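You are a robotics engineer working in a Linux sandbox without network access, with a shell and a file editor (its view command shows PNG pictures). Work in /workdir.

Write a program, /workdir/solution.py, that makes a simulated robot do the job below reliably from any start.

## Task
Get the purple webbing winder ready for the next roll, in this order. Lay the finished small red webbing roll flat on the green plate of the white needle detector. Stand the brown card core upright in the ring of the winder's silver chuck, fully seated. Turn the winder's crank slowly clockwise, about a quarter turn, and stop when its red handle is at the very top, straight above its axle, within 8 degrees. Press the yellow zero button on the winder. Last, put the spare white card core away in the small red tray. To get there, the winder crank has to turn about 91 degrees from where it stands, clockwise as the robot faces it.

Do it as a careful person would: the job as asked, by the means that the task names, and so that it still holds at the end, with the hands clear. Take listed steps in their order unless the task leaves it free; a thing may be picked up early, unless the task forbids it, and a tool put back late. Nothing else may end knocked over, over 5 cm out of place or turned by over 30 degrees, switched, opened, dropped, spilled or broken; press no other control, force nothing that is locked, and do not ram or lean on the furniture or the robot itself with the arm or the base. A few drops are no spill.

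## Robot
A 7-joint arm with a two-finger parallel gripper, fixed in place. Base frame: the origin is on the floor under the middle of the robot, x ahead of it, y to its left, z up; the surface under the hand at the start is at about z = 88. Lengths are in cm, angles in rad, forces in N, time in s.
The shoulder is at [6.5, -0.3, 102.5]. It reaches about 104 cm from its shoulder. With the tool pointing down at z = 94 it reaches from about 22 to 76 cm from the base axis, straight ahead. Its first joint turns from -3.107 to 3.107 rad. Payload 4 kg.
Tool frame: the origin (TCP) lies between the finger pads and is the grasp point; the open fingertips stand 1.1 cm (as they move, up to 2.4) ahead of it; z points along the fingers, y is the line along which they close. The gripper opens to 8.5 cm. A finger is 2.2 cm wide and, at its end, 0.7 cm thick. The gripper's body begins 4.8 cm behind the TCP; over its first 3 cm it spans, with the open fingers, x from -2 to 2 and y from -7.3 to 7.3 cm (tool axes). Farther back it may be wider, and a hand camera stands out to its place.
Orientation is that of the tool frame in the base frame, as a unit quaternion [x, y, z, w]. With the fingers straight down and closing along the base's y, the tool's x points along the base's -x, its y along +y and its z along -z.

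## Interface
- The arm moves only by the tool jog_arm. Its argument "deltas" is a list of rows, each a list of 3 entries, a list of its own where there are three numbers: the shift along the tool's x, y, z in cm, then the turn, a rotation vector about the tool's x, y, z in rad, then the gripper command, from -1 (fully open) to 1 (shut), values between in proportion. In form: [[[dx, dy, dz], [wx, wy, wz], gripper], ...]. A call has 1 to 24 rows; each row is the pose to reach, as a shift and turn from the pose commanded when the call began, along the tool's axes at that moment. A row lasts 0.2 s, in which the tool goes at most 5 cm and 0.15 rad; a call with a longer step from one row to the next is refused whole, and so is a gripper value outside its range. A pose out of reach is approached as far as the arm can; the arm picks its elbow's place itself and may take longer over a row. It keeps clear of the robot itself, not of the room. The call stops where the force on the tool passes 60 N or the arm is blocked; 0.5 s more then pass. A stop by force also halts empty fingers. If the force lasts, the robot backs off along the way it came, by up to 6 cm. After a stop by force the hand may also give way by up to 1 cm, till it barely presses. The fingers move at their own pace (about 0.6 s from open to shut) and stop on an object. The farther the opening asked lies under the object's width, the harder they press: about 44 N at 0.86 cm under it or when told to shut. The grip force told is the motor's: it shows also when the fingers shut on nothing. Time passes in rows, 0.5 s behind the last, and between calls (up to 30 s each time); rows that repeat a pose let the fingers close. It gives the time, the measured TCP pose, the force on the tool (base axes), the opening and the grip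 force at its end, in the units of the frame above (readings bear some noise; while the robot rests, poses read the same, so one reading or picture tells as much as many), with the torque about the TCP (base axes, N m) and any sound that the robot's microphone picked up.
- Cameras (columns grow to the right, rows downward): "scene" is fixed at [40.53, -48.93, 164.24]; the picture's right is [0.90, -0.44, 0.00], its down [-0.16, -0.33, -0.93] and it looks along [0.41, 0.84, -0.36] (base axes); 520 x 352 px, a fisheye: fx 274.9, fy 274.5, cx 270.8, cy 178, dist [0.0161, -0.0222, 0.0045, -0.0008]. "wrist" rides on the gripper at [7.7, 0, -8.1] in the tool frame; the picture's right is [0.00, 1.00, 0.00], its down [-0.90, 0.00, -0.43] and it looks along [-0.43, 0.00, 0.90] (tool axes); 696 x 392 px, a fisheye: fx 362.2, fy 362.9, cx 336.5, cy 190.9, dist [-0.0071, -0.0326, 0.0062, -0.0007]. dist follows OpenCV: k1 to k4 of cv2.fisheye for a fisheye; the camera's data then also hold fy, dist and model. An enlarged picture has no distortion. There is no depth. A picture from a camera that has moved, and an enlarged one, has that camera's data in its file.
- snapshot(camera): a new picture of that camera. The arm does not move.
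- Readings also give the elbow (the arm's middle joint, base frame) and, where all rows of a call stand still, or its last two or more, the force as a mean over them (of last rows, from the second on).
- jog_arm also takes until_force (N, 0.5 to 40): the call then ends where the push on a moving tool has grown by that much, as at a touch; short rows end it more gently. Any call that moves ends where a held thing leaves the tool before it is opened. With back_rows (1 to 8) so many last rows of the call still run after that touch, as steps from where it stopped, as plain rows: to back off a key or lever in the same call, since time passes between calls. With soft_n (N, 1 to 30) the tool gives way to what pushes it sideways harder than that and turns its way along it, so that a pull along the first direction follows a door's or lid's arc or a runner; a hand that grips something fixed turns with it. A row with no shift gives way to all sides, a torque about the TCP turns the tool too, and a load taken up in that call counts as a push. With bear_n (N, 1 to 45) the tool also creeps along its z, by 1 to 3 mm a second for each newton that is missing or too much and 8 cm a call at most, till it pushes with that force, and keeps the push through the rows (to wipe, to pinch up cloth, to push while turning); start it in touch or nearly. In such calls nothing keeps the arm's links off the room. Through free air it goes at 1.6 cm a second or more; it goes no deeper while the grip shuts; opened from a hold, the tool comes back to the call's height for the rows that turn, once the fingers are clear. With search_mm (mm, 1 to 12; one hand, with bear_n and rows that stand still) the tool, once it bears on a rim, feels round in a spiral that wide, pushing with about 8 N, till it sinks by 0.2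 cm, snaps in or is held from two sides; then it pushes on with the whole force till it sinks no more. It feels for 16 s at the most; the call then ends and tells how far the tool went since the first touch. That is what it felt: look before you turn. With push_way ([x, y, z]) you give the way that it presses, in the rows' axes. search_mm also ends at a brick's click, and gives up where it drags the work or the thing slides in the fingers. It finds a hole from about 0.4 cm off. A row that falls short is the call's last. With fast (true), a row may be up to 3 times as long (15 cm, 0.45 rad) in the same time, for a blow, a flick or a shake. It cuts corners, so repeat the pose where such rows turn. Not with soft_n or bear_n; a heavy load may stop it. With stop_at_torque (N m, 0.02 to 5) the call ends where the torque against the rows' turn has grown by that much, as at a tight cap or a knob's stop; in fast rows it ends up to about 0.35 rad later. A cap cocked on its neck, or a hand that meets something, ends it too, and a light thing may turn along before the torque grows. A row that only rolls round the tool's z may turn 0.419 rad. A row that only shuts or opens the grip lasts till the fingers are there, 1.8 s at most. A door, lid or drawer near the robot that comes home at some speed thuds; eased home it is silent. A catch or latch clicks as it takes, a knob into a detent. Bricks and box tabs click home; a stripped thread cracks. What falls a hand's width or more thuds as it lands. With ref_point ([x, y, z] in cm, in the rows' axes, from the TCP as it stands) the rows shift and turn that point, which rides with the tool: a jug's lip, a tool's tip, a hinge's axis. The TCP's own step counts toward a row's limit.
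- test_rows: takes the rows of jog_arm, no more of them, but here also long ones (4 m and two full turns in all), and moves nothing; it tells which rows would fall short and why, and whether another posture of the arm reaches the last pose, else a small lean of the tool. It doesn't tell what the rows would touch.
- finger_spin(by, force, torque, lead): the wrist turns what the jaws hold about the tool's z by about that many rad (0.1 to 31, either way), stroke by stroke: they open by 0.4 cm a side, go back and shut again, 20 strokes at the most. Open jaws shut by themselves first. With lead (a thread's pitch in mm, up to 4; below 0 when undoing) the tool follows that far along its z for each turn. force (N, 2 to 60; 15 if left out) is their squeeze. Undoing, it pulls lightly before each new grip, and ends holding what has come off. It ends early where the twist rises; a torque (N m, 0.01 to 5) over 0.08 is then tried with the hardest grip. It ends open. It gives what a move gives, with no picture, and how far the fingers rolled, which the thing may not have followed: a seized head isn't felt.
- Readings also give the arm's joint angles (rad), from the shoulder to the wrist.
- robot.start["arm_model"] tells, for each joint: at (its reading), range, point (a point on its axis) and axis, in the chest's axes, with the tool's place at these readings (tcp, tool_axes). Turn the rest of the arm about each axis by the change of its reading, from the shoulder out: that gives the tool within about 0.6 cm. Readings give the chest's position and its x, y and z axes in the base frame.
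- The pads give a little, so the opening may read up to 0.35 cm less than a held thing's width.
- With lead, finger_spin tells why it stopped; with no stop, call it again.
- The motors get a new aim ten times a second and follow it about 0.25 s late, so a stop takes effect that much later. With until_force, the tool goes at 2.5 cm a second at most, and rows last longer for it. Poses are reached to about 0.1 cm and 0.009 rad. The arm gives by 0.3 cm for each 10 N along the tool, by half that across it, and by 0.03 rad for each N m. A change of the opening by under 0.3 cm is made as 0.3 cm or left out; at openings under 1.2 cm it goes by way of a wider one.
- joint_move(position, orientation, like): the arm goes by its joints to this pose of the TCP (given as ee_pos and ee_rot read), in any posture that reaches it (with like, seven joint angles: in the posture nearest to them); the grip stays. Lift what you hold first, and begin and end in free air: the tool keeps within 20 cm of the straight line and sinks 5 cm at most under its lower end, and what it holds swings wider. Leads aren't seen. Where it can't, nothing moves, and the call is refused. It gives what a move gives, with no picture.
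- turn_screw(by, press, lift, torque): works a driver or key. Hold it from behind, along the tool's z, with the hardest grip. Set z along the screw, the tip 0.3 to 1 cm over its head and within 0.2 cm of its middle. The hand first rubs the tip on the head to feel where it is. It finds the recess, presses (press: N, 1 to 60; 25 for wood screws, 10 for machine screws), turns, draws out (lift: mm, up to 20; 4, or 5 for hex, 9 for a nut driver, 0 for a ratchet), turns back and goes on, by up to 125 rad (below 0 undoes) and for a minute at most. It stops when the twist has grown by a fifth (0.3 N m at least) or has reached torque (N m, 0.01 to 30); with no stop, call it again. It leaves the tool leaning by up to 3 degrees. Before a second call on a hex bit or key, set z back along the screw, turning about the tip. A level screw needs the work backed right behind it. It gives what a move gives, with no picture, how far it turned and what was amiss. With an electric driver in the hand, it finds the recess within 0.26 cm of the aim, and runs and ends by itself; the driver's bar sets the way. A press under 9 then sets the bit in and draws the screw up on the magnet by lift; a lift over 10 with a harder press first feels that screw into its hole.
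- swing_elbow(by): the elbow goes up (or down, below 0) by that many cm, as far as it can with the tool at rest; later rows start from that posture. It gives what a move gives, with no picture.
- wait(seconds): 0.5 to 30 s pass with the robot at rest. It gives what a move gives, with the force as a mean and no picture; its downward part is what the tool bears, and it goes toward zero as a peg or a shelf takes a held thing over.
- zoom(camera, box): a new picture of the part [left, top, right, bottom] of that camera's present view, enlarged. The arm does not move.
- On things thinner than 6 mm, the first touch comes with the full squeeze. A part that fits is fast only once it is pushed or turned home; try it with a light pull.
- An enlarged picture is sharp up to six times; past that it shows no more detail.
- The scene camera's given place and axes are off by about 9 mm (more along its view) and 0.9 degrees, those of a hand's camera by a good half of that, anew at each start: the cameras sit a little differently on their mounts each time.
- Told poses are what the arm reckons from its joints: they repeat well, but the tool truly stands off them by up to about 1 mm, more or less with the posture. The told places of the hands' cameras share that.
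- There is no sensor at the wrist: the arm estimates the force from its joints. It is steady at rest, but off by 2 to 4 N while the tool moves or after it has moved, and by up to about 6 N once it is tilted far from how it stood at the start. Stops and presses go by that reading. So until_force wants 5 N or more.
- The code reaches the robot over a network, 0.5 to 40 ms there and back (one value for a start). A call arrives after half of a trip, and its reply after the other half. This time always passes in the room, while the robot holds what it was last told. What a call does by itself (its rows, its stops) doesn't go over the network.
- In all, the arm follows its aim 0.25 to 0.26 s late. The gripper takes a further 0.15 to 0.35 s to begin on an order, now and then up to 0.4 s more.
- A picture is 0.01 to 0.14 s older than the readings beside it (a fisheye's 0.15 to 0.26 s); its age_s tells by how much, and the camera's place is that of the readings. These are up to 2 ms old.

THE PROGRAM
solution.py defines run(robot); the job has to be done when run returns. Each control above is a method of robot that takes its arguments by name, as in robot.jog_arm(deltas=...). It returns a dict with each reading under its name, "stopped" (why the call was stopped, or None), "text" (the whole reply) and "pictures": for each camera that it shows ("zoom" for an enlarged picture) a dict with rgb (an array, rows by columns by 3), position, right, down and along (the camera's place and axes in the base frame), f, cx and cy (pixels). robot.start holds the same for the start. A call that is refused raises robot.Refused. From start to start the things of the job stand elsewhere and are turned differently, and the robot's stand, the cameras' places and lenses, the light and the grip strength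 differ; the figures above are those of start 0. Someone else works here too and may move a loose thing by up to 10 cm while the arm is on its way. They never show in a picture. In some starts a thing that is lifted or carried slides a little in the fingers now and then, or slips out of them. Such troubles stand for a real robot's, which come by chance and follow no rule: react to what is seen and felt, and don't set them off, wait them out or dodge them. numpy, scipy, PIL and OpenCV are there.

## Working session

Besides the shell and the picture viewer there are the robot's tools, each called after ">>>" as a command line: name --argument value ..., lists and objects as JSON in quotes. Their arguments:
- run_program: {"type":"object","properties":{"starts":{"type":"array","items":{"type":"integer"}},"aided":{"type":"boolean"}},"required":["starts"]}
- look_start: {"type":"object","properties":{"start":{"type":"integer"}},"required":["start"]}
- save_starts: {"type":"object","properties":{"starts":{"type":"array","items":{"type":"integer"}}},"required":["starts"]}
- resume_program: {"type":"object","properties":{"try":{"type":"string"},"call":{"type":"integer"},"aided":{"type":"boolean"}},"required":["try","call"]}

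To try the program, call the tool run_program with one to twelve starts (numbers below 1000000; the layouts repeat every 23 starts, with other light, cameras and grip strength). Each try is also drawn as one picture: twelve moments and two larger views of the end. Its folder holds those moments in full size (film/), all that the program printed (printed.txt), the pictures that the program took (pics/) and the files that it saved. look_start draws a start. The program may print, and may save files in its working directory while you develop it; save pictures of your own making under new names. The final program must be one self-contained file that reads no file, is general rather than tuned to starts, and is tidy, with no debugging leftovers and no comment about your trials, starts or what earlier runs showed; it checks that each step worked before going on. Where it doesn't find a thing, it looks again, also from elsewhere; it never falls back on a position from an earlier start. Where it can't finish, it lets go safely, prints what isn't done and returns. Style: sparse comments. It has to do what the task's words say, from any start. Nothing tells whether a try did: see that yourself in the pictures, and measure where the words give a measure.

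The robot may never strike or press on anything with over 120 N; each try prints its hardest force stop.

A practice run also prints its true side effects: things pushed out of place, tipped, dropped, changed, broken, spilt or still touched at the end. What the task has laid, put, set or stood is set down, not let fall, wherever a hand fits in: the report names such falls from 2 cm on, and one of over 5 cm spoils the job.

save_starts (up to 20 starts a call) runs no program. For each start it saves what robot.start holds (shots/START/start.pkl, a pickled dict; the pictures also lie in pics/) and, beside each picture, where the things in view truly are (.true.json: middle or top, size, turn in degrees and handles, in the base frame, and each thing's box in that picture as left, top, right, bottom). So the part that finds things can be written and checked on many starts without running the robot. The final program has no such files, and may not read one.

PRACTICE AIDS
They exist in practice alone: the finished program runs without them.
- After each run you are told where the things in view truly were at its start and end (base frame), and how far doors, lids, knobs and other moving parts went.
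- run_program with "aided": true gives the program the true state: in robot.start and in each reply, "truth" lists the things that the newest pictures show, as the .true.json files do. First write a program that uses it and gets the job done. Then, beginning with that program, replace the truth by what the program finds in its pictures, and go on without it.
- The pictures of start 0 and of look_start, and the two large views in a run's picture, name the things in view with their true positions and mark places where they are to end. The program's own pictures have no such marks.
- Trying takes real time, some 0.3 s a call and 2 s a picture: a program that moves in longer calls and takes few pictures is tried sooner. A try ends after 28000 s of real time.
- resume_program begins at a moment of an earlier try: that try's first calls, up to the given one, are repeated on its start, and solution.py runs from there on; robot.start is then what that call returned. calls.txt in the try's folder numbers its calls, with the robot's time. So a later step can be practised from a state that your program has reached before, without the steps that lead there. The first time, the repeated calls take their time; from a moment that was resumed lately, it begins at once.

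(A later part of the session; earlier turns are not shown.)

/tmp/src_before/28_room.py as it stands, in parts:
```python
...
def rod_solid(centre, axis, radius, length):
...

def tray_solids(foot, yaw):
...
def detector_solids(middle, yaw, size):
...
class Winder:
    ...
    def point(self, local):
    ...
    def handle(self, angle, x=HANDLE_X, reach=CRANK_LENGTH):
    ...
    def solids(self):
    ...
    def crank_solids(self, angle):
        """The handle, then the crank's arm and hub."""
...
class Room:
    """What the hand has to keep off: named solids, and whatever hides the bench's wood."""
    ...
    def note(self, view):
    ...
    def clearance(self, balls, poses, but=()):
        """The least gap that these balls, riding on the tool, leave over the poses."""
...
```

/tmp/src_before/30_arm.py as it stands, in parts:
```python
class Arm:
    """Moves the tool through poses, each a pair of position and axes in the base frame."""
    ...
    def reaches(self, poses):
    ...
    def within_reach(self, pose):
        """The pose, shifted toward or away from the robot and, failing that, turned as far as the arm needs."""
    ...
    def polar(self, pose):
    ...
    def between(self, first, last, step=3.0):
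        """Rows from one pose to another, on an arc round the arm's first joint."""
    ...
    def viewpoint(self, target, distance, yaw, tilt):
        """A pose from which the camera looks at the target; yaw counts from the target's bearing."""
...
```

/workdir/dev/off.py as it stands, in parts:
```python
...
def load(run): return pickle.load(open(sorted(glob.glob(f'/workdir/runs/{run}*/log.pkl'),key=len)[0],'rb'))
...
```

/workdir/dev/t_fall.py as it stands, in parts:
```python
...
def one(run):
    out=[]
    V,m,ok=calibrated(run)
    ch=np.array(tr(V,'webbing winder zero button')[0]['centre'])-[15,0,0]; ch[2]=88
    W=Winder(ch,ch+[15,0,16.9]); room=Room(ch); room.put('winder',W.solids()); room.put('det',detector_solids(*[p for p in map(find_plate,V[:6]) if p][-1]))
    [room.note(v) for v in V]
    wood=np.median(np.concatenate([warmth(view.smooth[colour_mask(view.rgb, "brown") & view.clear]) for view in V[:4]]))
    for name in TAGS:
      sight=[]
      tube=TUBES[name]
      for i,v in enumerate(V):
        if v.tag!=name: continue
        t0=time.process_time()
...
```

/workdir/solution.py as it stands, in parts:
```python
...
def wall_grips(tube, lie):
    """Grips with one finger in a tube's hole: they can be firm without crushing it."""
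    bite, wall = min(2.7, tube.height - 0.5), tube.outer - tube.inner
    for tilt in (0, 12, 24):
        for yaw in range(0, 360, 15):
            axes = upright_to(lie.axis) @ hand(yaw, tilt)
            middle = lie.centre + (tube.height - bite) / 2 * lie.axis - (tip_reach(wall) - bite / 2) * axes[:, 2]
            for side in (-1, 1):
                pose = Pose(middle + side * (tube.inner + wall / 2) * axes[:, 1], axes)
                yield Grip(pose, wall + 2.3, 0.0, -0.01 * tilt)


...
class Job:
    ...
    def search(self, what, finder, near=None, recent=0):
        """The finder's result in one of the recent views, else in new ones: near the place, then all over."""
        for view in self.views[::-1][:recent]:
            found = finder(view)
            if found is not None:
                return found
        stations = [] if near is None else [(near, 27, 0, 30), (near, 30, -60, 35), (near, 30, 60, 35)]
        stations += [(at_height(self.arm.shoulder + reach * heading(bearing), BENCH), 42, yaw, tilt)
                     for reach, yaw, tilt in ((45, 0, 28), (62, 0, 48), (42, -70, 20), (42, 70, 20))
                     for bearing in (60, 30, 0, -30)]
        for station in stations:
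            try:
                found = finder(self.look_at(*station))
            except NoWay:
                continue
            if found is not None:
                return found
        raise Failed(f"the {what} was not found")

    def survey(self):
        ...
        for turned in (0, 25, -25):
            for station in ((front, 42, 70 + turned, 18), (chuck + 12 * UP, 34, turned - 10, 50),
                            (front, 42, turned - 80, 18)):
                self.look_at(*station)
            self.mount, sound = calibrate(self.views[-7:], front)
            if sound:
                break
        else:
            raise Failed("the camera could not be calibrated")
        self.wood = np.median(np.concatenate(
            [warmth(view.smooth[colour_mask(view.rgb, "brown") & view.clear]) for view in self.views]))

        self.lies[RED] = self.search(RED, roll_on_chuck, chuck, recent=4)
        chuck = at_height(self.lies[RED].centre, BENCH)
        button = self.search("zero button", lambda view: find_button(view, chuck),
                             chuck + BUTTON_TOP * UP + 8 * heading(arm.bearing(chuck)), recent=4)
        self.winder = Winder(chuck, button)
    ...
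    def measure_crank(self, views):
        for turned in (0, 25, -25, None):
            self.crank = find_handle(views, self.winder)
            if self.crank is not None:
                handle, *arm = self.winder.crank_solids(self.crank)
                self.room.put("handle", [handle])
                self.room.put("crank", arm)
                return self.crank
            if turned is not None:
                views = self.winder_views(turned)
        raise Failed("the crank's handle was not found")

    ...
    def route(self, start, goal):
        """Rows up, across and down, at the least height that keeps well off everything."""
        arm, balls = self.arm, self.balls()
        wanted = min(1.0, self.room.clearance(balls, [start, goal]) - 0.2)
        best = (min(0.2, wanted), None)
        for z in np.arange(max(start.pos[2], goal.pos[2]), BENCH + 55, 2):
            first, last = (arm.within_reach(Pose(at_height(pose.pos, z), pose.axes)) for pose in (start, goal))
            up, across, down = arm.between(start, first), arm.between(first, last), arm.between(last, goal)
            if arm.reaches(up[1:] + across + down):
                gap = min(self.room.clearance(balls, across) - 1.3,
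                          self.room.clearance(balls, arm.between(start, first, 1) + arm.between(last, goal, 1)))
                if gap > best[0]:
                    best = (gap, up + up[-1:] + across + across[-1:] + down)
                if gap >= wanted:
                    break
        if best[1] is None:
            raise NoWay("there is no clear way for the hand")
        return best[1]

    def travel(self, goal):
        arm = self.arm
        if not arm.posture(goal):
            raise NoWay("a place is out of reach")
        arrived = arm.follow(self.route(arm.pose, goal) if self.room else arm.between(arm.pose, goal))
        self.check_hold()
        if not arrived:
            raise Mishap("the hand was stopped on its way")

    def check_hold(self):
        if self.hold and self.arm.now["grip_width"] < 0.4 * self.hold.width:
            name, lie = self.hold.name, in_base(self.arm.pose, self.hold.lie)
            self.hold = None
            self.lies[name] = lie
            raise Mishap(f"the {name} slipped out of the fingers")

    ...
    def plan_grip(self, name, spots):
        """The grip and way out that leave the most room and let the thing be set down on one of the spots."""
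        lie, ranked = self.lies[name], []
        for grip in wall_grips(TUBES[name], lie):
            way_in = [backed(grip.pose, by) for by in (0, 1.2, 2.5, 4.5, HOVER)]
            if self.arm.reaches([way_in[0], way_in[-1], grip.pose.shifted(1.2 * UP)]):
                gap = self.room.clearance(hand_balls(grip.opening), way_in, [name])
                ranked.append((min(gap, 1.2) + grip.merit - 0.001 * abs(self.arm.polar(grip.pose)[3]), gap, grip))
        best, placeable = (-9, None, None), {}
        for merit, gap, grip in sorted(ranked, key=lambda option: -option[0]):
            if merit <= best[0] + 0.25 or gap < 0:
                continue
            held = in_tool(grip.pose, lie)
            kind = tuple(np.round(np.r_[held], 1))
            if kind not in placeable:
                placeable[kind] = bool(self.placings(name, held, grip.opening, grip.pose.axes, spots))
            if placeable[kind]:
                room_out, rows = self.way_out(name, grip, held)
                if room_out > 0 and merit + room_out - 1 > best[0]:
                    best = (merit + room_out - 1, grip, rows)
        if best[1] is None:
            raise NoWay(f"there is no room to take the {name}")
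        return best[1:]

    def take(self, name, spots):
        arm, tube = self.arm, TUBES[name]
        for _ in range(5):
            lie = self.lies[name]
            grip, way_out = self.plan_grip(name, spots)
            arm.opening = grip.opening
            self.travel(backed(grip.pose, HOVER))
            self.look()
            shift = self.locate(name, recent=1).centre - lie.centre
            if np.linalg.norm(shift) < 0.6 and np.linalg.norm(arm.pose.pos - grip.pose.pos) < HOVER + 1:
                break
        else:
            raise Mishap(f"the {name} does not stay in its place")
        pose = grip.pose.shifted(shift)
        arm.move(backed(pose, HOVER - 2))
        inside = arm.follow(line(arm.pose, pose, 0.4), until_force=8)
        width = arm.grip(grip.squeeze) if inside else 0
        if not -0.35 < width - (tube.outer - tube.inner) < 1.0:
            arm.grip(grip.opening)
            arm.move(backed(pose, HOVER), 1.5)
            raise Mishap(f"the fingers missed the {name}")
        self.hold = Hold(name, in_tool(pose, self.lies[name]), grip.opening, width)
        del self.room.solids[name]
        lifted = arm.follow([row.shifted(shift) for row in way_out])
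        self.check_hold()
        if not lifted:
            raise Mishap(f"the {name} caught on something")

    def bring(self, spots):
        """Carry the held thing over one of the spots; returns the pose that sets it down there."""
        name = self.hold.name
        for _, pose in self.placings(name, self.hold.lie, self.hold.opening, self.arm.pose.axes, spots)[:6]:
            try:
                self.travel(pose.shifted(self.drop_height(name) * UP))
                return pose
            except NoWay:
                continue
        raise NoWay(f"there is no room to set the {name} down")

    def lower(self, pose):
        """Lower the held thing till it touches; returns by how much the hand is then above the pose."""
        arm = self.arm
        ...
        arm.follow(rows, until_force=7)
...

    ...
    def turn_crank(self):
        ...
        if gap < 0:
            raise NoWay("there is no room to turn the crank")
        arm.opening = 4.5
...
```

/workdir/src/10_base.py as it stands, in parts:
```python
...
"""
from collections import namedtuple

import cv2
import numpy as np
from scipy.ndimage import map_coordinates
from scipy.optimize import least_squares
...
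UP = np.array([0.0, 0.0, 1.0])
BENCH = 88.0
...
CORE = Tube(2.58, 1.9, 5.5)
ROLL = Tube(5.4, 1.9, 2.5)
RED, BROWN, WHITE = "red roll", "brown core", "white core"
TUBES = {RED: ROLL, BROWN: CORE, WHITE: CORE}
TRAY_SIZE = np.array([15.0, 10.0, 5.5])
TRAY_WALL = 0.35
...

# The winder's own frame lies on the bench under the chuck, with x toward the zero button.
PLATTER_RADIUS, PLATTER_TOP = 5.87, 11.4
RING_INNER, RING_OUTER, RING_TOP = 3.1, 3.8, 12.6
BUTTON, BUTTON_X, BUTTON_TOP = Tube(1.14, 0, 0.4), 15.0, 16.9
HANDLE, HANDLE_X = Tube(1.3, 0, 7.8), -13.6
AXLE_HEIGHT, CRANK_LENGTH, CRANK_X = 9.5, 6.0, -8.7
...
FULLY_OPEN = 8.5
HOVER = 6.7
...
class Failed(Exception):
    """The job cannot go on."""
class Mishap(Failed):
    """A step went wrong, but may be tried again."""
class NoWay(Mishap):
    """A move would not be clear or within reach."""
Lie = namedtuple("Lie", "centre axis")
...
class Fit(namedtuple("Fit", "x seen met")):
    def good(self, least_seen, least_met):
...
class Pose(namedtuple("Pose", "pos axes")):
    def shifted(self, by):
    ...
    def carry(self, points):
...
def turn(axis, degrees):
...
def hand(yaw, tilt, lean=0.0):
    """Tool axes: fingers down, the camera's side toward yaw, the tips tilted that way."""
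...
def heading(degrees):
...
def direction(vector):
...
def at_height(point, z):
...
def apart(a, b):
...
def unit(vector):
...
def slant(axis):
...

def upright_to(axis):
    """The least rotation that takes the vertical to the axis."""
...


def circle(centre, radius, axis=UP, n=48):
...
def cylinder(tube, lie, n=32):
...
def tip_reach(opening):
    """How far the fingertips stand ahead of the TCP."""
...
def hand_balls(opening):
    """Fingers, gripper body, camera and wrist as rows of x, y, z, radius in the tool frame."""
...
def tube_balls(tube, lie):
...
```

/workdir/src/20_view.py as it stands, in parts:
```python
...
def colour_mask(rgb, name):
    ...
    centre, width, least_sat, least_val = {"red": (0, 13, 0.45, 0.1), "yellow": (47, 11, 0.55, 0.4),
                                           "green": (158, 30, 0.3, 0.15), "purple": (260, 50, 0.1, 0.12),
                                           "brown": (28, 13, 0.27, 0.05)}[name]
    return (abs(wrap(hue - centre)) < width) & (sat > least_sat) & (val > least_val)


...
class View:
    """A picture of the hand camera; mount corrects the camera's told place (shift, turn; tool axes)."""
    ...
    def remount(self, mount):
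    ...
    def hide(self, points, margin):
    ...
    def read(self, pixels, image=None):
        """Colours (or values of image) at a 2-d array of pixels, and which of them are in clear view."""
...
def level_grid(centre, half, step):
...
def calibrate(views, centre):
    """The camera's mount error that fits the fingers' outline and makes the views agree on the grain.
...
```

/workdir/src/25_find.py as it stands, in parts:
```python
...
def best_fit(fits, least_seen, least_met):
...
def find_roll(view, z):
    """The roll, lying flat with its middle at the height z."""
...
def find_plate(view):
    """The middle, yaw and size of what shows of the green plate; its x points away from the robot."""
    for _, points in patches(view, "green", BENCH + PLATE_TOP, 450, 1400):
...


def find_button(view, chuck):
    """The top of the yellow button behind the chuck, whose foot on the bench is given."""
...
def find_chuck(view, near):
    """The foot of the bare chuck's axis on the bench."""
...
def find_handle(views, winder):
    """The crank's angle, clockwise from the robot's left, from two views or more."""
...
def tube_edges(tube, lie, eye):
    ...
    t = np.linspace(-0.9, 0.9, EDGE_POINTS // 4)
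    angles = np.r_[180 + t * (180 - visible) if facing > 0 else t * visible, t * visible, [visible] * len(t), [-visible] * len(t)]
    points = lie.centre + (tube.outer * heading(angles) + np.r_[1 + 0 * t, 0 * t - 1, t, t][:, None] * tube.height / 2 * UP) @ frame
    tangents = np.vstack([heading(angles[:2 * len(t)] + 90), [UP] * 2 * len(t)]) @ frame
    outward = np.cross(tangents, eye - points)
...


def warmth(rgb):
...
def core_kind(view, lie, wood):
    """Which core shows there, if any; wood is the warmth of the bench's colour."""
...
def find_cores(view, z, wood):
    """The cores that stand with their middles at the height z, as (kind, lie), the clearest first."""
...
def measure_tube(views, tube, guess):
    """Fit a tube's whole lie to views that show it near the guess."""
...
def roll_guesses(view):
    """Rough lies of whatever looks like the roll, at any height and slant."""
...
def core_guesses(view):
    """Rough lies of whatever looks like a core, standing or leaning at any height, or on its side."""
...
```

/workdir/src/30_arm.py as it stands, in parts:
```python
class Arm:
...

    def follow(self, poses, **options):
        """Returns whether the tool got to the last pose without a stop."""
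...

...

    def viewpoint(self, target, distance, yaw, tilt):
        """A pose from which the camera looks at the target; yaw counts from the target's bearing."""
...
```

```bash
cd /workdir && python - <<'E'
import re
p='src/30_arm.py'; s=open(p).read()
a=s.index("    def follow(self"); b=s.index("    def viewpoint(")
s=s[:a]+'''    def call(self, control, **arguments):
        try:
            self.now = control(**arguments)
        except self.robot.Refused as refusal:
            raise NoWay(f"a move was refused ({refusal})") from refusal

    def follow(self, poses, **options):
        """Returns whether the tool got to the last pose without a stop."""
        grip = float(np.clip(1 - 2 * self.opening / FULLY_OPEN, -1, 1))
        while poses:
            pos, axes = self.pose
            poses = self.between(self.pose, poses[0]) + poses[1:]
            batch, poses = poses[:24], poses[24:]
            self.call(self.robot.jog_arm, **options, deltas=[
                [(axes.T @ (p - pos)).tolist(), Rot.from_matrix(axes.T @ r).as_rotvec().tolist(), grip]
                for p, r in batch])
            if self.now["stopped"] or np.linalg.norm(self.pose.pos - batch[-1].pos) > 1.5:
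                return False
        return True

    def move(self, pose, step=3.0, **options):
        return self.follow(self.between(self.pose, pose, step), **options)

    def swing(self, pose):
        self.call(self.robot.joint_move, position=pose.pos.tolist(), like=self.posture(pose),
                  orientation=Rot.from_matrix(pose.axes).as_quat().tolist())

    def raise_elbow(self):
        """The elbow drifts aside and down as the hand turns; bring it back up."""
        posture = self.posture(self.pose)
        sag = self.shoulder[2] + self.links[0] * np.cos(posture[1]) - self.now["elbow"][2] if posture else 0
        if sag > 2:
            self.call(self.robot.swing_elbow, by=float(sag))

    def twisted(self):
        return abs(self.now["joint angles"][2]) > 1.3

    def grip(self, opening):
        self.opening = opening
        self.follow([self.pose] * 2)
        return self.now["grip_width"]

    def holds(self, width):
        """Whether the fingers press on something of about that width."""
        return (self.now["gripper_force"] > 2 and -0.4 < self.now["grip_width"] - width < 1
                and "left the tool" not in str(self.now["stopped"]))

    def look(self, mount):
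        self.follow([self.pose])  # a picture is older than its readings, so the arm has to be at rest
        return View(self.robot.snapshot(camera="wrist")["pictures"]["wrist"], self.pose, self.now["grip_width"], mount)

'''+s[b:]
open(p,'w').write(s)

p='src/20_view.py'; s=open(p).read()
s=s.replace('''"green": (158, 30, 0.3, 0.15), "purple": (260, 50, 0.1, 0.12),
                                           "brown": (28, 13, 0.27, 0.05)}[name]''','''"green": (158, 30, 0.3, 0.15), "brown": (28, 13, 0.27, 0.05)}[name]''')
open(p,'w').write(s)

p='src/25_find.py'; s=open(p).read()
s=s.replace('''    angles = np.r_[180 + t * (180 - visible) if facing > 0 else t * visible, t * visible, [visible] * len(t), [-visible] * len(t)]
    points = lie.centre + (tube.outer * heading(angles) + np.r_[1 + 0 * t, 0 * t - 1, t, t][:, None] * tube.height / 2 * UP) @ frame
''','''    ones = np.ones(len(t))
    angles = np.r_[180 + t * (180 - visible) if facing > 0 else t * visible, t * visible, ones * visible, -ones * visible]
    heights = np.r_[ones, -ones, t, t] * tube.height / 2
    points = lie.centre + (tube.outer * heading(angles) + heights[:, None] * UP) @ frame
''')
open(p,'w').write(s)

p='src/10_base.py'; s=open(p).read()
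s=s.replace('''RED, BROWN, WHITE = "red roll", "brown core", "white core"
''','''RED, BROWN, WHITE, TRAY, CRANK = "red roll", "brown core", "white core", "red tray", "crank"
''')
open(p,'w').write(s)
E
cat > src/40_job.py <<'E'


Grip = namedtuple("Grip", "pose opening squeeze width merit")
Hold = namedtuple("Hold", "name lie grip")
HOME = Pose(np.array([40, 10, BENCH + 46]), hand(0, 28))


def in_tool(pose, lie):
    return Lie((lie.centre - pose.pos) @ pose.axes, lie.axis @ pose.axes)


def in_base(pose, lie):
    return Lie(pose.carry(lie.centre), pose.axes @ lie.axis)


def backed(pose, by):
    return pose.shifted(-by * pose.axes[:, 2])


def line(first, last, step):
    n = int(np.linalg.norm(last.pos - first.pos) / step) + 1
    return [Pose(pos, last.axes) for pos in np.linspace(first.pos, last.pos, n + 1)[1:]]


def wall_grips(tube, lie):
    """Grips with one finger in a tube's hole: they can be firm without crushing it."""
    top = lie.axis * np.copysign(1, lie.axis[2])
    bite, wall = min(2.7, tube.height - 0.5), tube.outer - tube.inner
    for tilt, yaw in product((0, 12, 24), range(0, 360, 15)):
        axes = upright_to(top) @ hand(yaw, tilt)
        middle = lie.centre + (tube.height - bite) / 2 * top - (tip_reach(wall) - bite / 2) * axes[:, 2]
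        for side in (-1, 1):
            pose = Pose(middle + side * (tube.inner + wall / 2) * axes[:, 1], axes)
            yield Grip(pose, wall + 2.3, 0.0, wall, -0.01 * tilt)


def girth_grips(tube, lie):
    """Light grips across a tube on its side, slanted so that the hand can stand it up."""
    width = 2 * tube.outer
    for top in (lie.axis, -lie.axis):
        frame = turn("z", direction(top)) @ turn("y", np.degrees(np.arccos(top[2])))
        for tilt, spin, back in product((35, 45, 55, 65), (0, 20, -20), (0.4, 1.1)):
            for axes in (frame @ hand(spin, tilt), frame @ hand(spin + 180, -tilt)):
                yield Grip(backed(Pose(lie.centre + 0.8 * top, axes), back), width + 1.9, width - 0.24, width,
                           -0.005 * (abs(tilt - 45) + abs(spin)) - 0.3 * back)


def grips(tube, lie):
    if slant(lie.axis) < 55:
        yield from wall_grips(tube, lie)
    if slant(lie.axis) > 35 and tube == CORE:
        yield from girth_grips(tube, lie)


class Scout:
    """Moves the hand about and keeps track of where things are."""

    def __init__(self, robot):
        self.arm = Arm(robot)
        self.mount = np.zeros(6)
        self.room = self.winder = self.plate = self.tray = self.wood = self.crank = self.hold = None
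        self.lies, self.views, self.unsure = {}, [], set()

    def balls(self):
        if not self.hold:
            return hand_balls(self.arm.opening)
        return np.vstack([hand_balls(self.hold.grip.width), tube_balls(TUBES[self.hold.name], self.hold.lie)])

    def route(self, start, goal):
        """Rows up, across and down, at the least height that keeps well off everything."""
        arm, balls = self.arm, self.balls()
        ends = self.room.clearance(balls, [start, goal]) - 0.2
        for margin, z in product((1.0, 0.2), np.arange(max(start.pos[2], goal.pos[2]), BENCH + 55, 2)):
            first, last = (arm.within_reach(Pose(at_height(pose.pos, z), pose.axes)) for pose in (start, goal))
            up, across, down = arm.between(start, first), arm.between(first, last), arm.between(last, goal)
            if (arm.reaches(up[1:] + across + down) and self.room.clearance(balls, across) > margin + 1.3
                    and self.room.clearance(balls, arm.between(start, first, 1) + arm.between(last, goal, 1))
                    > min(margin, ends)):
                return up + up[-1:] + across + across[-1:] + down
        raise NoWay("there is no clear way for the hand")

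    def travel(self, goal):
        arm = self.arm
        if not arm.posture(goal):
            raise NoWay("a place is out of reach")
        arrived = arm.follow(self.route(arm.pose, goal) if self.room else arm.between(arm.pose, goal))
        self.check_hold()
        if not arrived:
            raise Mishap("the hand was stopped on its way")
        arm.raise_elbow()

    def check_hold(self):
        if self.hold and not self.arm.holds(self.hold.grip.width):
            name, lie = self.hold.name, in_base(self.arm.pose, self.hold.lie)
            self.hold = None
            self.lies[name] = Lie(at_height(lie.centre, BENCH + 10), UP)
            self.unsure.add(name)
            raise Mishap(f"the {name} slipped out of the fingers")

    def look(self):
        view = self.arm.look(self.mount)
        self.check_hold()
        if self.hold:
            tube, lie = TUBES[self.hold.name], in_base(view.tool, self.hold.lie)
            if tube == CORE:
                fit = measure_tube([view], tube, lie)
                if fit.good(0.3, 0.75) and not alike(fit.x, lie, 0.3, 3):
                    lie = fit.x
                    self.hold = self.hold._replace(lie=in_tool(view.tool, lie))
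            view.hide(cylinder(tube, lie), 0.5)
        if self.room:
            self.room.note(view)
        self.views = self.views[-24:] + [view]
        return view

    def look_at(self, target, distance, yaw=0, tilt=28):
        for farther in (0, 3, 6, 10):
            pose = self.arm.viewpoint(target, distance + farther, yaw, tilt)
            if not self.room or self.room.clearance(self.balls(), [pose]) > 2.5:
                self.travel(pose)
                return self.look()
        raise NoWay("there is no room to look from")

    def beside(self, target, way):
        """A point 10 cm off the target; the way counts from the target's bearing."""
        return target + 10 * heading(self.arm.bearing(target) + way)

    def tour(self, stations):
        for station in stations:
            try:
                yield self.look_at(*station)
            except NoWay:
                continue

    def search(self, what, finder, near=None, recent=0):
        """The finder's result in one of the recent views, else in new ones: near the place, then all over."""
        stations = [] if near is None else [
            (near, 27), (self.beside(near, 90), 25), (self.beside(near, -90), 25), (self.beside(near, 180), 27),
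            (near, 27, -60, 45), (near, 27, 60, 45)]
        stations += [(at_height(self.arm.shoulder + reach * heading(bearing), BENCH), distance, yaw, tilt)
                     for reach, distance, yaw, tilt in ((45, 42, 0, 28), (62, 42, 0, 48), (42, 36, -70, 25),
                                                        (56, 36, 70, 25))
                     for bearing in (60, 30, 0, -30)]
        for view in chain(self.views[::-1][:recent], self.tour(stations)):
            found = finder(view)
            if found is not None:
                return found
        raise Failed(f"the {what} was not found")

    def survey(self):
        arm = self.arm
        arm.move(arm.pose.shifted(max(0, BENCH + 34 - arm.pose.pos[2]) * UP))
        arm.swing(HOME)
        self.look()

        def roll_on_chuck(view):
            return find_roll(view, BENCH + RING_TOP + ROLL.height / 2)

        chuck = at_height(self.search(RED, roll_on_chuck, recent=1).centre, BENCH)
        front = chuck - 10 * heading(arm.bearing(chuck)) + 10 * heading(arm.bearing(chuck) + 110)
        for turned in (0, 25, -25):
            for station in ((front, 42, 70 + turned, 18), (chuck + 12 * UP, 34, turned - 10, 50),
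                            (front, 42, turned - 80, 18)):
                self.look_at(*station)
            self.mount, sound = calibrate(self.views[-7:], front)
            if sound:
                break
        else:
            raise Failed("the camera could not be calibrated")
        for view in self.views:
            view.remount(self.mount)
        self.wood = np.median(np.concatenate(
            [warmth(view.smooth[colour_mask(view.rgb, "brown") & view.clear]) for view in self.views]))

        roll = self.search(RED, roll_on_chuck, chuck + 15 * UP, recent=4)
        chuck = at_height(roll.centre, BENCH)
        button = self.search("zero button", lambda view: find_button(view, chuck),
                             chuck + BUTTON_TOP * UP + 8 * heading(arm.bearing(chuck)), recent=4)
        crank_views = self.views[-3:]
        middle, yaw, _ = self.search("green plate", find_plate, recent=99)
        self.look_at(middle - 12 * heading(yaw), 40, 0, 42)
        self.plate = self.search("green plate", find_plate, recent=99)

        self.room = Room(chuck)
        for view in self.views:
            self.room.note(view)
        self.room.put("detector", detector_solids(*self.plate))
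        self.note_winder(chuck, button)
        self.remember(RED, roll)
        self.measure_crank(crank_views)
        self.locate_tray(recent=99)
        for name in (BROWN, WHITE):
            self.remember(name, self.search(name, lambda view: self.spot(name, view, BENCH + CORE.height / 2),
                                            recent=99))

    def note_winder(self, chuck, button):
        self.winder = Winder(chuck, button)
        self.room.put("winder", self.winder.solids())

    def note_crank(self, angle):
        self.crank = angle
        handle, *rest = self.winder.crank_solids(angle)
        self.room.put("handle", [handle])
        self.room.put(CRANK, rest)

    def remember(self, name, lie):
        self.lies[name] = lie
        self.room.put(name, [rod_solid(*lie, TUBES[name].outer, TUBES[name].height)])

    def spot(self, name, view, z):
        """Where the roll or a core stands upright in this view with its middle at the height z, or None."""
        if name == RED:
            return find_roll(view, z)
        for kind, lie in find_cores(view, z, self.wood):
            if (kind == name and (self.room.gap(circle(lie.centre, 4.5)) > 0).mean() > 0.25
                    and self.room.distance(lie.centre, [name, "clutter"]) > 1):
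                return lie
        return None

    def suspects(self, name, view):
        """The lies in which the roll or a core seems to show in one view, the likeliest first."""
        tube, tried = TUBES[name], []

        def likely(lie):
            return (self.room.distance(lie.centre, [name, "clutter"]) > 0.3
                    and self.room.distance(lie.centre, [name]) < tube.outer + 1.5
                    and (name == RED or core_kind(view, lie, self.wood) == name))

        def guesses():
            yield [self.lies[name]]
            if name != RED:
                yield [lie for _, lie in find_cores(view, BENCH + CORE.height / 2, self.wood)]
            yield roll_guesses(view) if name == RED else core_guesses(view)

        for batch in guesses():
            fits = [measure_tube([view], tube, guess) for guess in batch if likely(guess)]
            for fit in sorted(fits, key=lambda fit: -fit.met):
                if fit.good(0.5, 0.75) and likely(fit.x) and not any(alike(fit.x, lie, 1, 25) for lie in tried):
                    tried.append(fit.x)
                    yield fit.x

    def confirm(self, name, view, rough):
        """The lie near the rough one that fits both this view and a new one from aside, or None."""
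        sight = unit(rough.centre - view.pos)
        points = sorted((self.beside(rough.centre, way) for way in (90, -90, 180)),
                        key=lambda point: (point - rough.centre) @ -sight)
        for other in self.tour((point, 25) for point in points[:2]):
            fit = best_fit([measure_tube([view, other], TUBES[name], Lie(rough.centre + deeper * sight, rough.axis))
                            for deeper in (0, 1.5, -1.5)], 0.6, 0.8)
            if fit and unit(fit.x.centre - other.pos) @ sight < np.cos(np.radians(14)):
                return fit.x if slant(fit.x.axis) > 3 else Lie(fit.x.centre, UP)
        return None

    def examine(self, name):
        """Find the roll or a core, however it lies."""
        def finder(view):
            found = (self.confirm(name, view, rough) for rough in islice(self.suspects(name, view), 2))
            return next(filter(None, found), None)

        self.remember(name, self.search(name, finder, self.lies[name].centre))

    def locate_tray(self, recent=0):
        self.tray = self.search(TRAY, find_tray, self.tray and self.tray[0] + TRAY_SIZE[2] * UP, recent)
        self.room.put(TRAY, tray_solids(*self.tray))

    def measure_crank(self, views=()):
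        target = self.winder.point([HANDLE_X, 0, AXLE_HEIGHT + 3])
        stations = [(target + side * self.winder.axes[:, 1], 27, yaw, tilt)
                    for yaw, tilt in ((-self.arm.bearing(target), 25), (50, 35), (-60, 35)) for side in (10, -10)]
        fresh, views = self.tour(stations), list(views)
        while len(views) < 2 or (angle := find_handle(views, self.winder)) is None:
            views = views[-1:] + [next(fresh, None)]
            if views[-1] is None:
                raise Failed("the crank's handle was not found")
        self.note_crank(angle)

    def doubt_surroundings(self):
        places = {TRAY: self.tray[0], **{name: lie.centre for name, lie in self.lies.items()}}
        self.unsure |= {CRANK, *(name for name, place in places.items() if apart(place, self.arm.pose.pos) < 15)}

    def take_stock(self):
        """Look again at whatever may have moved; what has fallen comes first."""
        if self.arm.twisted():
            self.travel(HOME)
            self.arm.swing(HOME)
        for name in sorted((RED, WHITE, TRAY, BROWN, CRANK), key=lambda name: name in self.room.solids):
            if name in self.unsure:
                {TRAY: self.locate_tray, CRANK: self.measure_crank}.get(name, partial(self.examine, name))()
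                self.unsure.remove(name)


class Carrier(Scout):
    """Takes the roll and the cores and sets them down."""

    OVERHEAD = {RED: 2.5, BROWN: RING_TOP - PLATTER_TOP + 1.8, WHITE: TRAY_SIZE[2] + 2}

    def placings(self, name, held, opening, spots):
        """Poses that stand a thing, held so, on one of the spots, the best first."""
        level = upright_to(hand(0, 0) @ held.axis * -np.copysign(1, held.axis[2])).T @ hand(0, 0)
        hand_only, thing = hand_balls(opening), tube_balls(TUBES[name], held)
        options = []
        for (rank, spot), yaw in product(enumerate(spots), range(-180, 180, 15)):
            axes = turn("z", yaw) @ level
            pose = Pose(spot - axes @ held.centre, axes)
            over = pose.shifted(self.OVERHEAD[name] * UP)
            if self.arm.reaches([pose, over, backed(pose, 4)]):
                gap = min(self.room.clearance(hand_only, [pose, backed(pose, 2), backed(pose, 4), over], [name]),
                          self.room.clearance(thing, [over], [name]))
                if gap > 0.1:
                    options.append((min(gap, 1.2) - 0.05 * rank - 0.001 * abs(self.arm.polar(pose)[3]), pose))
        return [pose for _, pose in sorted(options, key=lambda option: -option[0])]

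    def way_out(self, name, grip, held):
        """The gap and the rows of the clearest way to lift a thing free, straight up or after a shift aside."""
        tube, but = TUBES[name], [name, "bench"]
        thing = tube_balls(tube, held)
        balls = np.vstack([hand_balls(grip.width), thing])
        overlap = max(0, 0.3 - self.room.clearance(thing, [grip.pose], but))
        raised, options = grip.pose.shifted(1.2 * UP), []
        for aside in [np.zeros(3), *circle(0, 2, n=8), *circle(0, 4.5, n=12)]:
            rows = line(raised, raised.shifted(aside), 0.8)
            rows += line(rows[-1], self.arm.within_reach(rows[-1].shifted(tube.height * UP)), 0.8)
            if self.arm.reaches(rows):
                gap = self.room.clearance(balls, rows, but) + overlap
                options.append((min(gap, 1.0) - 0.03 * np.linalg.norm(aside), [raised] + rows))
                if gap > 1:
                    break
        return max(options, key=lambda option: option[0], default=(-1, None))

    def plan_grip(self, name, spots):
        """The grip and way out that leave the most room and let the thing be set down on one of the spots."""
        lie, ranked = self.lies[name], []
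        for grip in grips(TUBES[name], lie):
            way_in = [backed(grip.pose, by) for by in (0, 1.2, 2.5, 4.5, HOVER)]
            if self.arm.reaches([way_in[0], way_in[-1], grip.pose.shifted(1.2 * UP)]):
                balls = hand_balls(grip.opening)
                gap = min(self.room.clearance(balls, way_in, [name, "bench"]),
                          2 * self.room.clearance(balls, way_in[:1], [name]))
                if gap > 0:
                    ranked.append((min(gap, 1.2) + grip.merit - 0.001 * abs(self.arm.polar(grip.pose)[3]), grip))
        best, placeable = (-9, None, None), {}
        for merit, grip in sorted(ranked, key=lambda option: -option[0]):
            if merit <= best[0] + 0.25:
                break
            held = in_tool(grip.pose, lie)
            kind = tuple(np.round(np.r_[held], 1))
            if kind not in placeable:
                placeable[kind] = bool(self.placings(name, held, grip.opening, spots))
            if placeable[kind]:
                room_out, rows = self.way_out(name, grip, held)
                if room_out > 0 and merit + room_out - 1 > best[0]:
                    best = (merit + room_out - 1, grip, rows)
        if best[1] is None:
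            raise NoWay(f"there is no room to take the {name}")
        return best[1:]

    def approach(self, name, spots):
        """Bring the open fingers over a thing that is seen to be still there; returns the grip and way out."""
        for attempt in range(5):
            lie = self.lies[name]
            grip, way_out = self.plan_grip(name, spots)
            self.arm.opening = grip.opening
            self.travel(backed(grip.pose, HOVER))
            seen = self.spot(name, self.look(), lie.centre[2]) if slant(lie.axis) < 3 else lie
            if seen is None and attempt == 0:
                self.examine(name)
                continue
            self.remember(name, seen or lie)
            shift = self.lies[name].centre - lie.centre
            if np.linalg.norm(shift) < 0.6:
                return grip._replace(pose=grip.pose.shifted(shift)), [row.shifted(shift) for row in way_out]
        raise Mishap(f"the {name} does not stay in its place")

    def take(self, name, spots):
        arm = self.arm
        grip, way_out = self.approach(name, spots)
        arm.move(backed(grip.pose, HOVER - 2))
        if arm.follow(line(arm.pose, grip.pose, 0.4), until_force=8):
            arm.grip(grip.squeeze)
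        if not arm.holds(grip.width):
            arm.grip(grip.opening)
            arm.move(backed(grip.pose, HOVER), 1.5)
            raise Mishap(f"the fingers missed the {name}")
        self.hold = Hold(name, in_tool(grip.pose, self.lies[name]), grip)
        del self.room.solids[name]
        lifted = arm.follow(way_out)
        self.check_hold()
        if not lifted:
            raise Mishap(f"the {name} caught on something")

    def bring(self, spots):
        """Carry the held thing over one of the spots; returns the pose that sets it down there."""
        name, held, grip = self.hold
        for pose in self.placings(name, held, grip.opening, spots)[:6]:
            try:
                self.travel(pose.shifted(self.OVERHEAD[name] * UP))
                return pose
            except NoWay:
                continue
        raise NoWay(f"there is no room to set the {name} down")

    def lower(self, pose):
        """Lower the held thing till it touches; returns by how much the hand is then above the pose."""
        arm, near = self.arm, pose.shifted(1.6 * UP)
        arm.move(Pose(at_height(pose.pos, arm.pose.pos[2]), pose.axes))
        arm.follow(line(arm.pose, near, 0.45) + line(near, pose.shifted(-1.2 * UP), 0.2), until_force=7)
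        self.check_hold()
        return arm.pose.pos[2] - pose.pos[2]

    def release(self):
        (name, held, grip), arm = self.hold, self.arm
        arm.grip(grip.opening)
        self.hold = None
        self.remember(name, in_base(arm.pose, held))
        self.unsure.add(name)
        arm.move(backed(arm.pose, 4), 1.5)

    def set_down(self, spots, recheck=lambda: None):
        """Stand the held thing on one of spots(), once a look shows it and its place as planned."""
        name, arm = self.hold.name, self.arm
        for _ in range(5):
            planned, held = spots(), self.hold.lie
            pose = self.bring(planned)
            self.look()
            recheck()
            shift = spots()[0] - planned[0]
            if (held is self.hold.lie and np.linalg.norm(shift) < 0.6
                    and np.linalg.norm(arm.pose.pos - pose.pos) < self.OVERHEAD[name] + 0.5):
                break
        else:
            raise Mishap(f"the {name} or its place keeps moving")
        pose = pose.shifted(shift)
        above = self.lower(pose)
        if name == BROWN and 0.8 < above < 2:
            arm.follow([arm.pose] * 2, bear_n=8, search_mm=7)
            self.check_hold()
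            above = arm.pose.pos[2] - pose.pos[2]
        if above > (2 if name == RED else 0.8):
            arm.move(Pose(at_height(arm.pose.pos, pose.pos[2] + self.OVERHEAD[name]), pose.axes), 1.5)
            raise Mishap(f"the {name} met something on its way down")
        self.release()

    def spare_spots(self, name):
        """Free places on the bench near a thing."""
        tube, centre = TUBES[name], self.lies[name].centre
        grid = level_grid(at_height(centre, BENCH + tube.height / 2), 30, 5).reshape(-1, 3)
        free = grid[self.room.distance(grid, [name, "bench"]) > tube.outer + 4]
        return sorted(free, key=lambda spot: apart(spot, centre))[:8]

    def put(self, name, spots, recheck=lambda: None):
        """Take a thing to one of spots(); a toppled one that cannot go straight there is stood on the bench."""
        try:
            if not self.hold:
                self.take(name, spots())
            self.set_down(spots, recheck)
        except NoWay:
            spare = self.spare_spots(name)
            if not self.hold and slant(self.lies[name].axis) < 10:
                raise
            if not self.hold:
                self.take(name, spare)
            self.set_down(lambda: spare)

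    def let_go(self):
        """Set down whatever is held, on the bench or else right below, and lift the hand clear."""
        arm = self.arm
        with suppress(Failed):
            if self.hold:
                spare = self.spare_spots(self.hold.name)
                self.set_down(lambda: spare)
        with suppress(Failed):
            if self.hold:
                arm.move(Pose(at_height(arm.pose.pos, BENCH), arm.pose.axes), 0.45, until_force=7)
                self.release()
            arm.move(arm.within_reach(Pose(at_height(arm.pose.pos, max(arm.pose.pos[2], BENCH + 28)), arm.pose.axes)))


class Job(Carrier):
    def __init__(self, robot):
        super().__init__(robot)
        self.zeroed = False
        self.steps = [("laying the red roll on the green plate", self.roll_is_laid, self.lay_roll),
                      ("seating the brown core in the chuck", self.core_is_seated, self.seat_core),
                      ("turning the crank's handle to the top", self.crank_is_up, self.turn_crank),
                      ("pressing the zero button", lambda: self.zeroed, self.press_zero),
                      ("putting the white core in the red tray", self.core_is_stowed, self.stow_core)]
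        self.open_steps = self.steps

    def roll_is_laid(self):
        (middle, yaw, size), (centre, axis) = self.plate, self.lies[RED]
        local = (centre - middle) @ turn("z", yaw)
        return slant(axis) < 5 and abs(local[2] - ROLL.height / 2) < 0.6 and all(abs(local[:2]) < size / 2 - ROLL.outer)

    def lay_roll(self):
        middle, yaw, size = self.plate
        self.put(RED, lambda: [middle + ROLL.height / 2 * UP - nearer * heading(yaw)
                               for nearer in (2, 4, 6, 0) if nearer + ROLL.outer + 1 < size[0] / 2])

    def core_is_seated(self):
        (centre, axis), seat = self.lies[BROWN], self.winder.seat
        return slant(axis) < 6 and apart(centre, seat) < 0.8 and abs(centre[2] - seat[2]) < 0.5

    def seat_core(self):
        winder = self.winder
        if not self.hold and apart(self.lies[BROWN].centre, winder.seat) > PLATTER_RADIUS + CORE.height:
            chuck = self.search("chuck", lambda view: find_chuck(view, winder.chuck), winder.seat - 2 * UP)
            self.note_winder(chuck, winder.button)
        self.unsure.add(CRANK)
        self.put(BROWN, lambda: [self.winder.seat])

    def crank_is_up(self):
        return abs(self.crank - 90) < 4

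    def plan_stroke(self, stroke):
        """Rows to the handle, then along its arc; the hand rolls with it so that the pads need not slide."""
        winder, options = self.winder, []
        steps = np.linspace(0, stroke, int(abs(stroke) / 1.95) + 2)
        for lean, tilt, x in product((0, 12, -12, 24, -24), (15, 25, 5), (-12.8, -14.2, -15.6)):
            arc = [backed(Pose(winder.handle(self.crank + turned, x),
                               winder.axes @ turn("x", lean + turned - stroke / 2) @ hand(0, tilt)), 0.3)
                   for turned in steps]
            way_in, way_out = ([backed(pose, by) for by in np.linspace(8, 0, 6)] for pose in (arc[0], arc[-1]))
            if self.arm.reaches(arc[::6] + way_in[:1] + way_out[:1]):
                gap = min(self.room.clearance(hand_balls(4.5), way_in, ["handle"]),
                          self.room.clearance(hand_balls(4.5), arc[::6] + way_out, ["handle", CRANK]))
                if gap > 0:
                    options.append((min(gap, 1.0) - 0.005 * (abs(lean) + abs(tilt - 15)), way_in, arc))
        if not options:
            raise NoWay("there is no room to turn the crank")
        return max(options, key=lambda option: option[0])[1:]

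    def turn_crank(self):
        arm, stroke = self.arm, float(np.clip(90 - self.crank, -100, 100))
        way_in, arc = self.plan_stroke(stroke)
        self.zeroed, arm.opening = False, 4.5
        self.unsure.add(CRANK)
        self.travel(way_in[0])
        if arm.follow(way_in[1:] + way_in[-1:]):
            arm.grip(1.6)
        turned = arm.holds(2 * HANDLE.outer) and arm.follow(arc[1:])
        arm.grip(4.5)
        arm.move(backed(arm.pose, 8), 1.6)
        if not turned:
            raise Mishap("the crank was not turned all the way")
        self.note_crank(self.crank + stroke)

    def press_zero(self):
        arm, winder = self.arm, self.winder
        for tilt in (25, 35, 45, 55):
            axes = hand(arm.bearing(winder.button), tilt)
            touch = Pose(winder.button - axes @ [-1.0, 0, tip_reach(0)], axes)
            if arm.posture(touch.shifted(4 * UP)):
                break
        arm.opening = 0
        self.travel(touch.shifted(3 * UP))
        arm.move(touch.shifted(0.6 * UP))
        arm.follow(line(arm.pose, touch.shifted(-0.9 * UP), 0.15), until_force=8)
        self.zeroed = "click" in arm.now["text"]
        arm.move(touch.shifted(4 * UP), 2)
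        if not self.zeroed:
            button = self.search("zero button", lambda view: find_button(view, winder.chuck), winder.button)
            self.note_winder(winder.chuck, button)
            raise Mishap("the zero button did not click")

    def core_is_stowed(self):
        local = (self.lies[WHITE].centre - self.tray[0]) @ turn("z", self.tray[1])
        return local[2] < 4.2 and all(abs(local[:2]) < TRAY_SIZE[:2] / 2 - 2)

    def stow_core(self):
        def spots():
            foot, yaw = self.tray
            return [foot + (TRAY_WALL + CORE.height / 2) * UP + aside * heading(yaw) for aside in (0, 1.5, -1.5)]

        self.unsure |= {TRAY, BROWN, CRANK}
        self.put(WHITE, spots, lambda: self.locate_tray(recent=1))

    def work(self):
        """Do the first step that is not seen to be done, until none is left."""
        self.survey()
        for _ in range(20):
            try:
                if not self.hold:
                    self.take_stock()
                    self.open_steps = [step for step in self.steps if not step[1]()]
                if not self.open_steps:
                    return
                self.open_steps[0][2]()
            except Mishap as mishap:
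                print(f"Trying again: {mishap}.")
                self.doubt_surroundings()
        raise Failed("too many tries went wrong")


def run(robot):
    job = Job(robot)
    try:
        job.work()
    except Failed as failure:
        job.let_go()
        print(f"Gave up: {failure}. Not done: {'; '.join(step[0] for step in job.open_steps) or 'the last check'}.")
E
python - <<'E'
p='/workdir/src/10_base.py'; s=open(p).read()
s=s.replace('''from collections import namedtuple
''','''from collections import namedtuple
from contextlib import suppress
from functools import partial
from itertools import chain, islice, product
''')
s=s.replace('''def upright_to(axis):''','''def alike(a, b, cm, degrees):
    return np.linalg.norm(a.centre - b.centre) < cm and abs(a.axis @ b.axis) > np.cos(np.radians(degrees))


def upright_to(axis):''')
open(p,'w').write(s)
E
python --version; python -c "
import pickle; s=pickle.load(open('/workdir/shots/0/start.pkl','rb')); print(list(s))"
```

```text
Python 3.13.15
['stopped', 'text', 'time_s', 'ee_pos', 'ee_rot', 'wrist_force', 'torque', 'grip_width', 'gripper_force', 'joint angles', 'elbow', 'chest position', 'chest axes', 'pictures', 'arm_model']
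```

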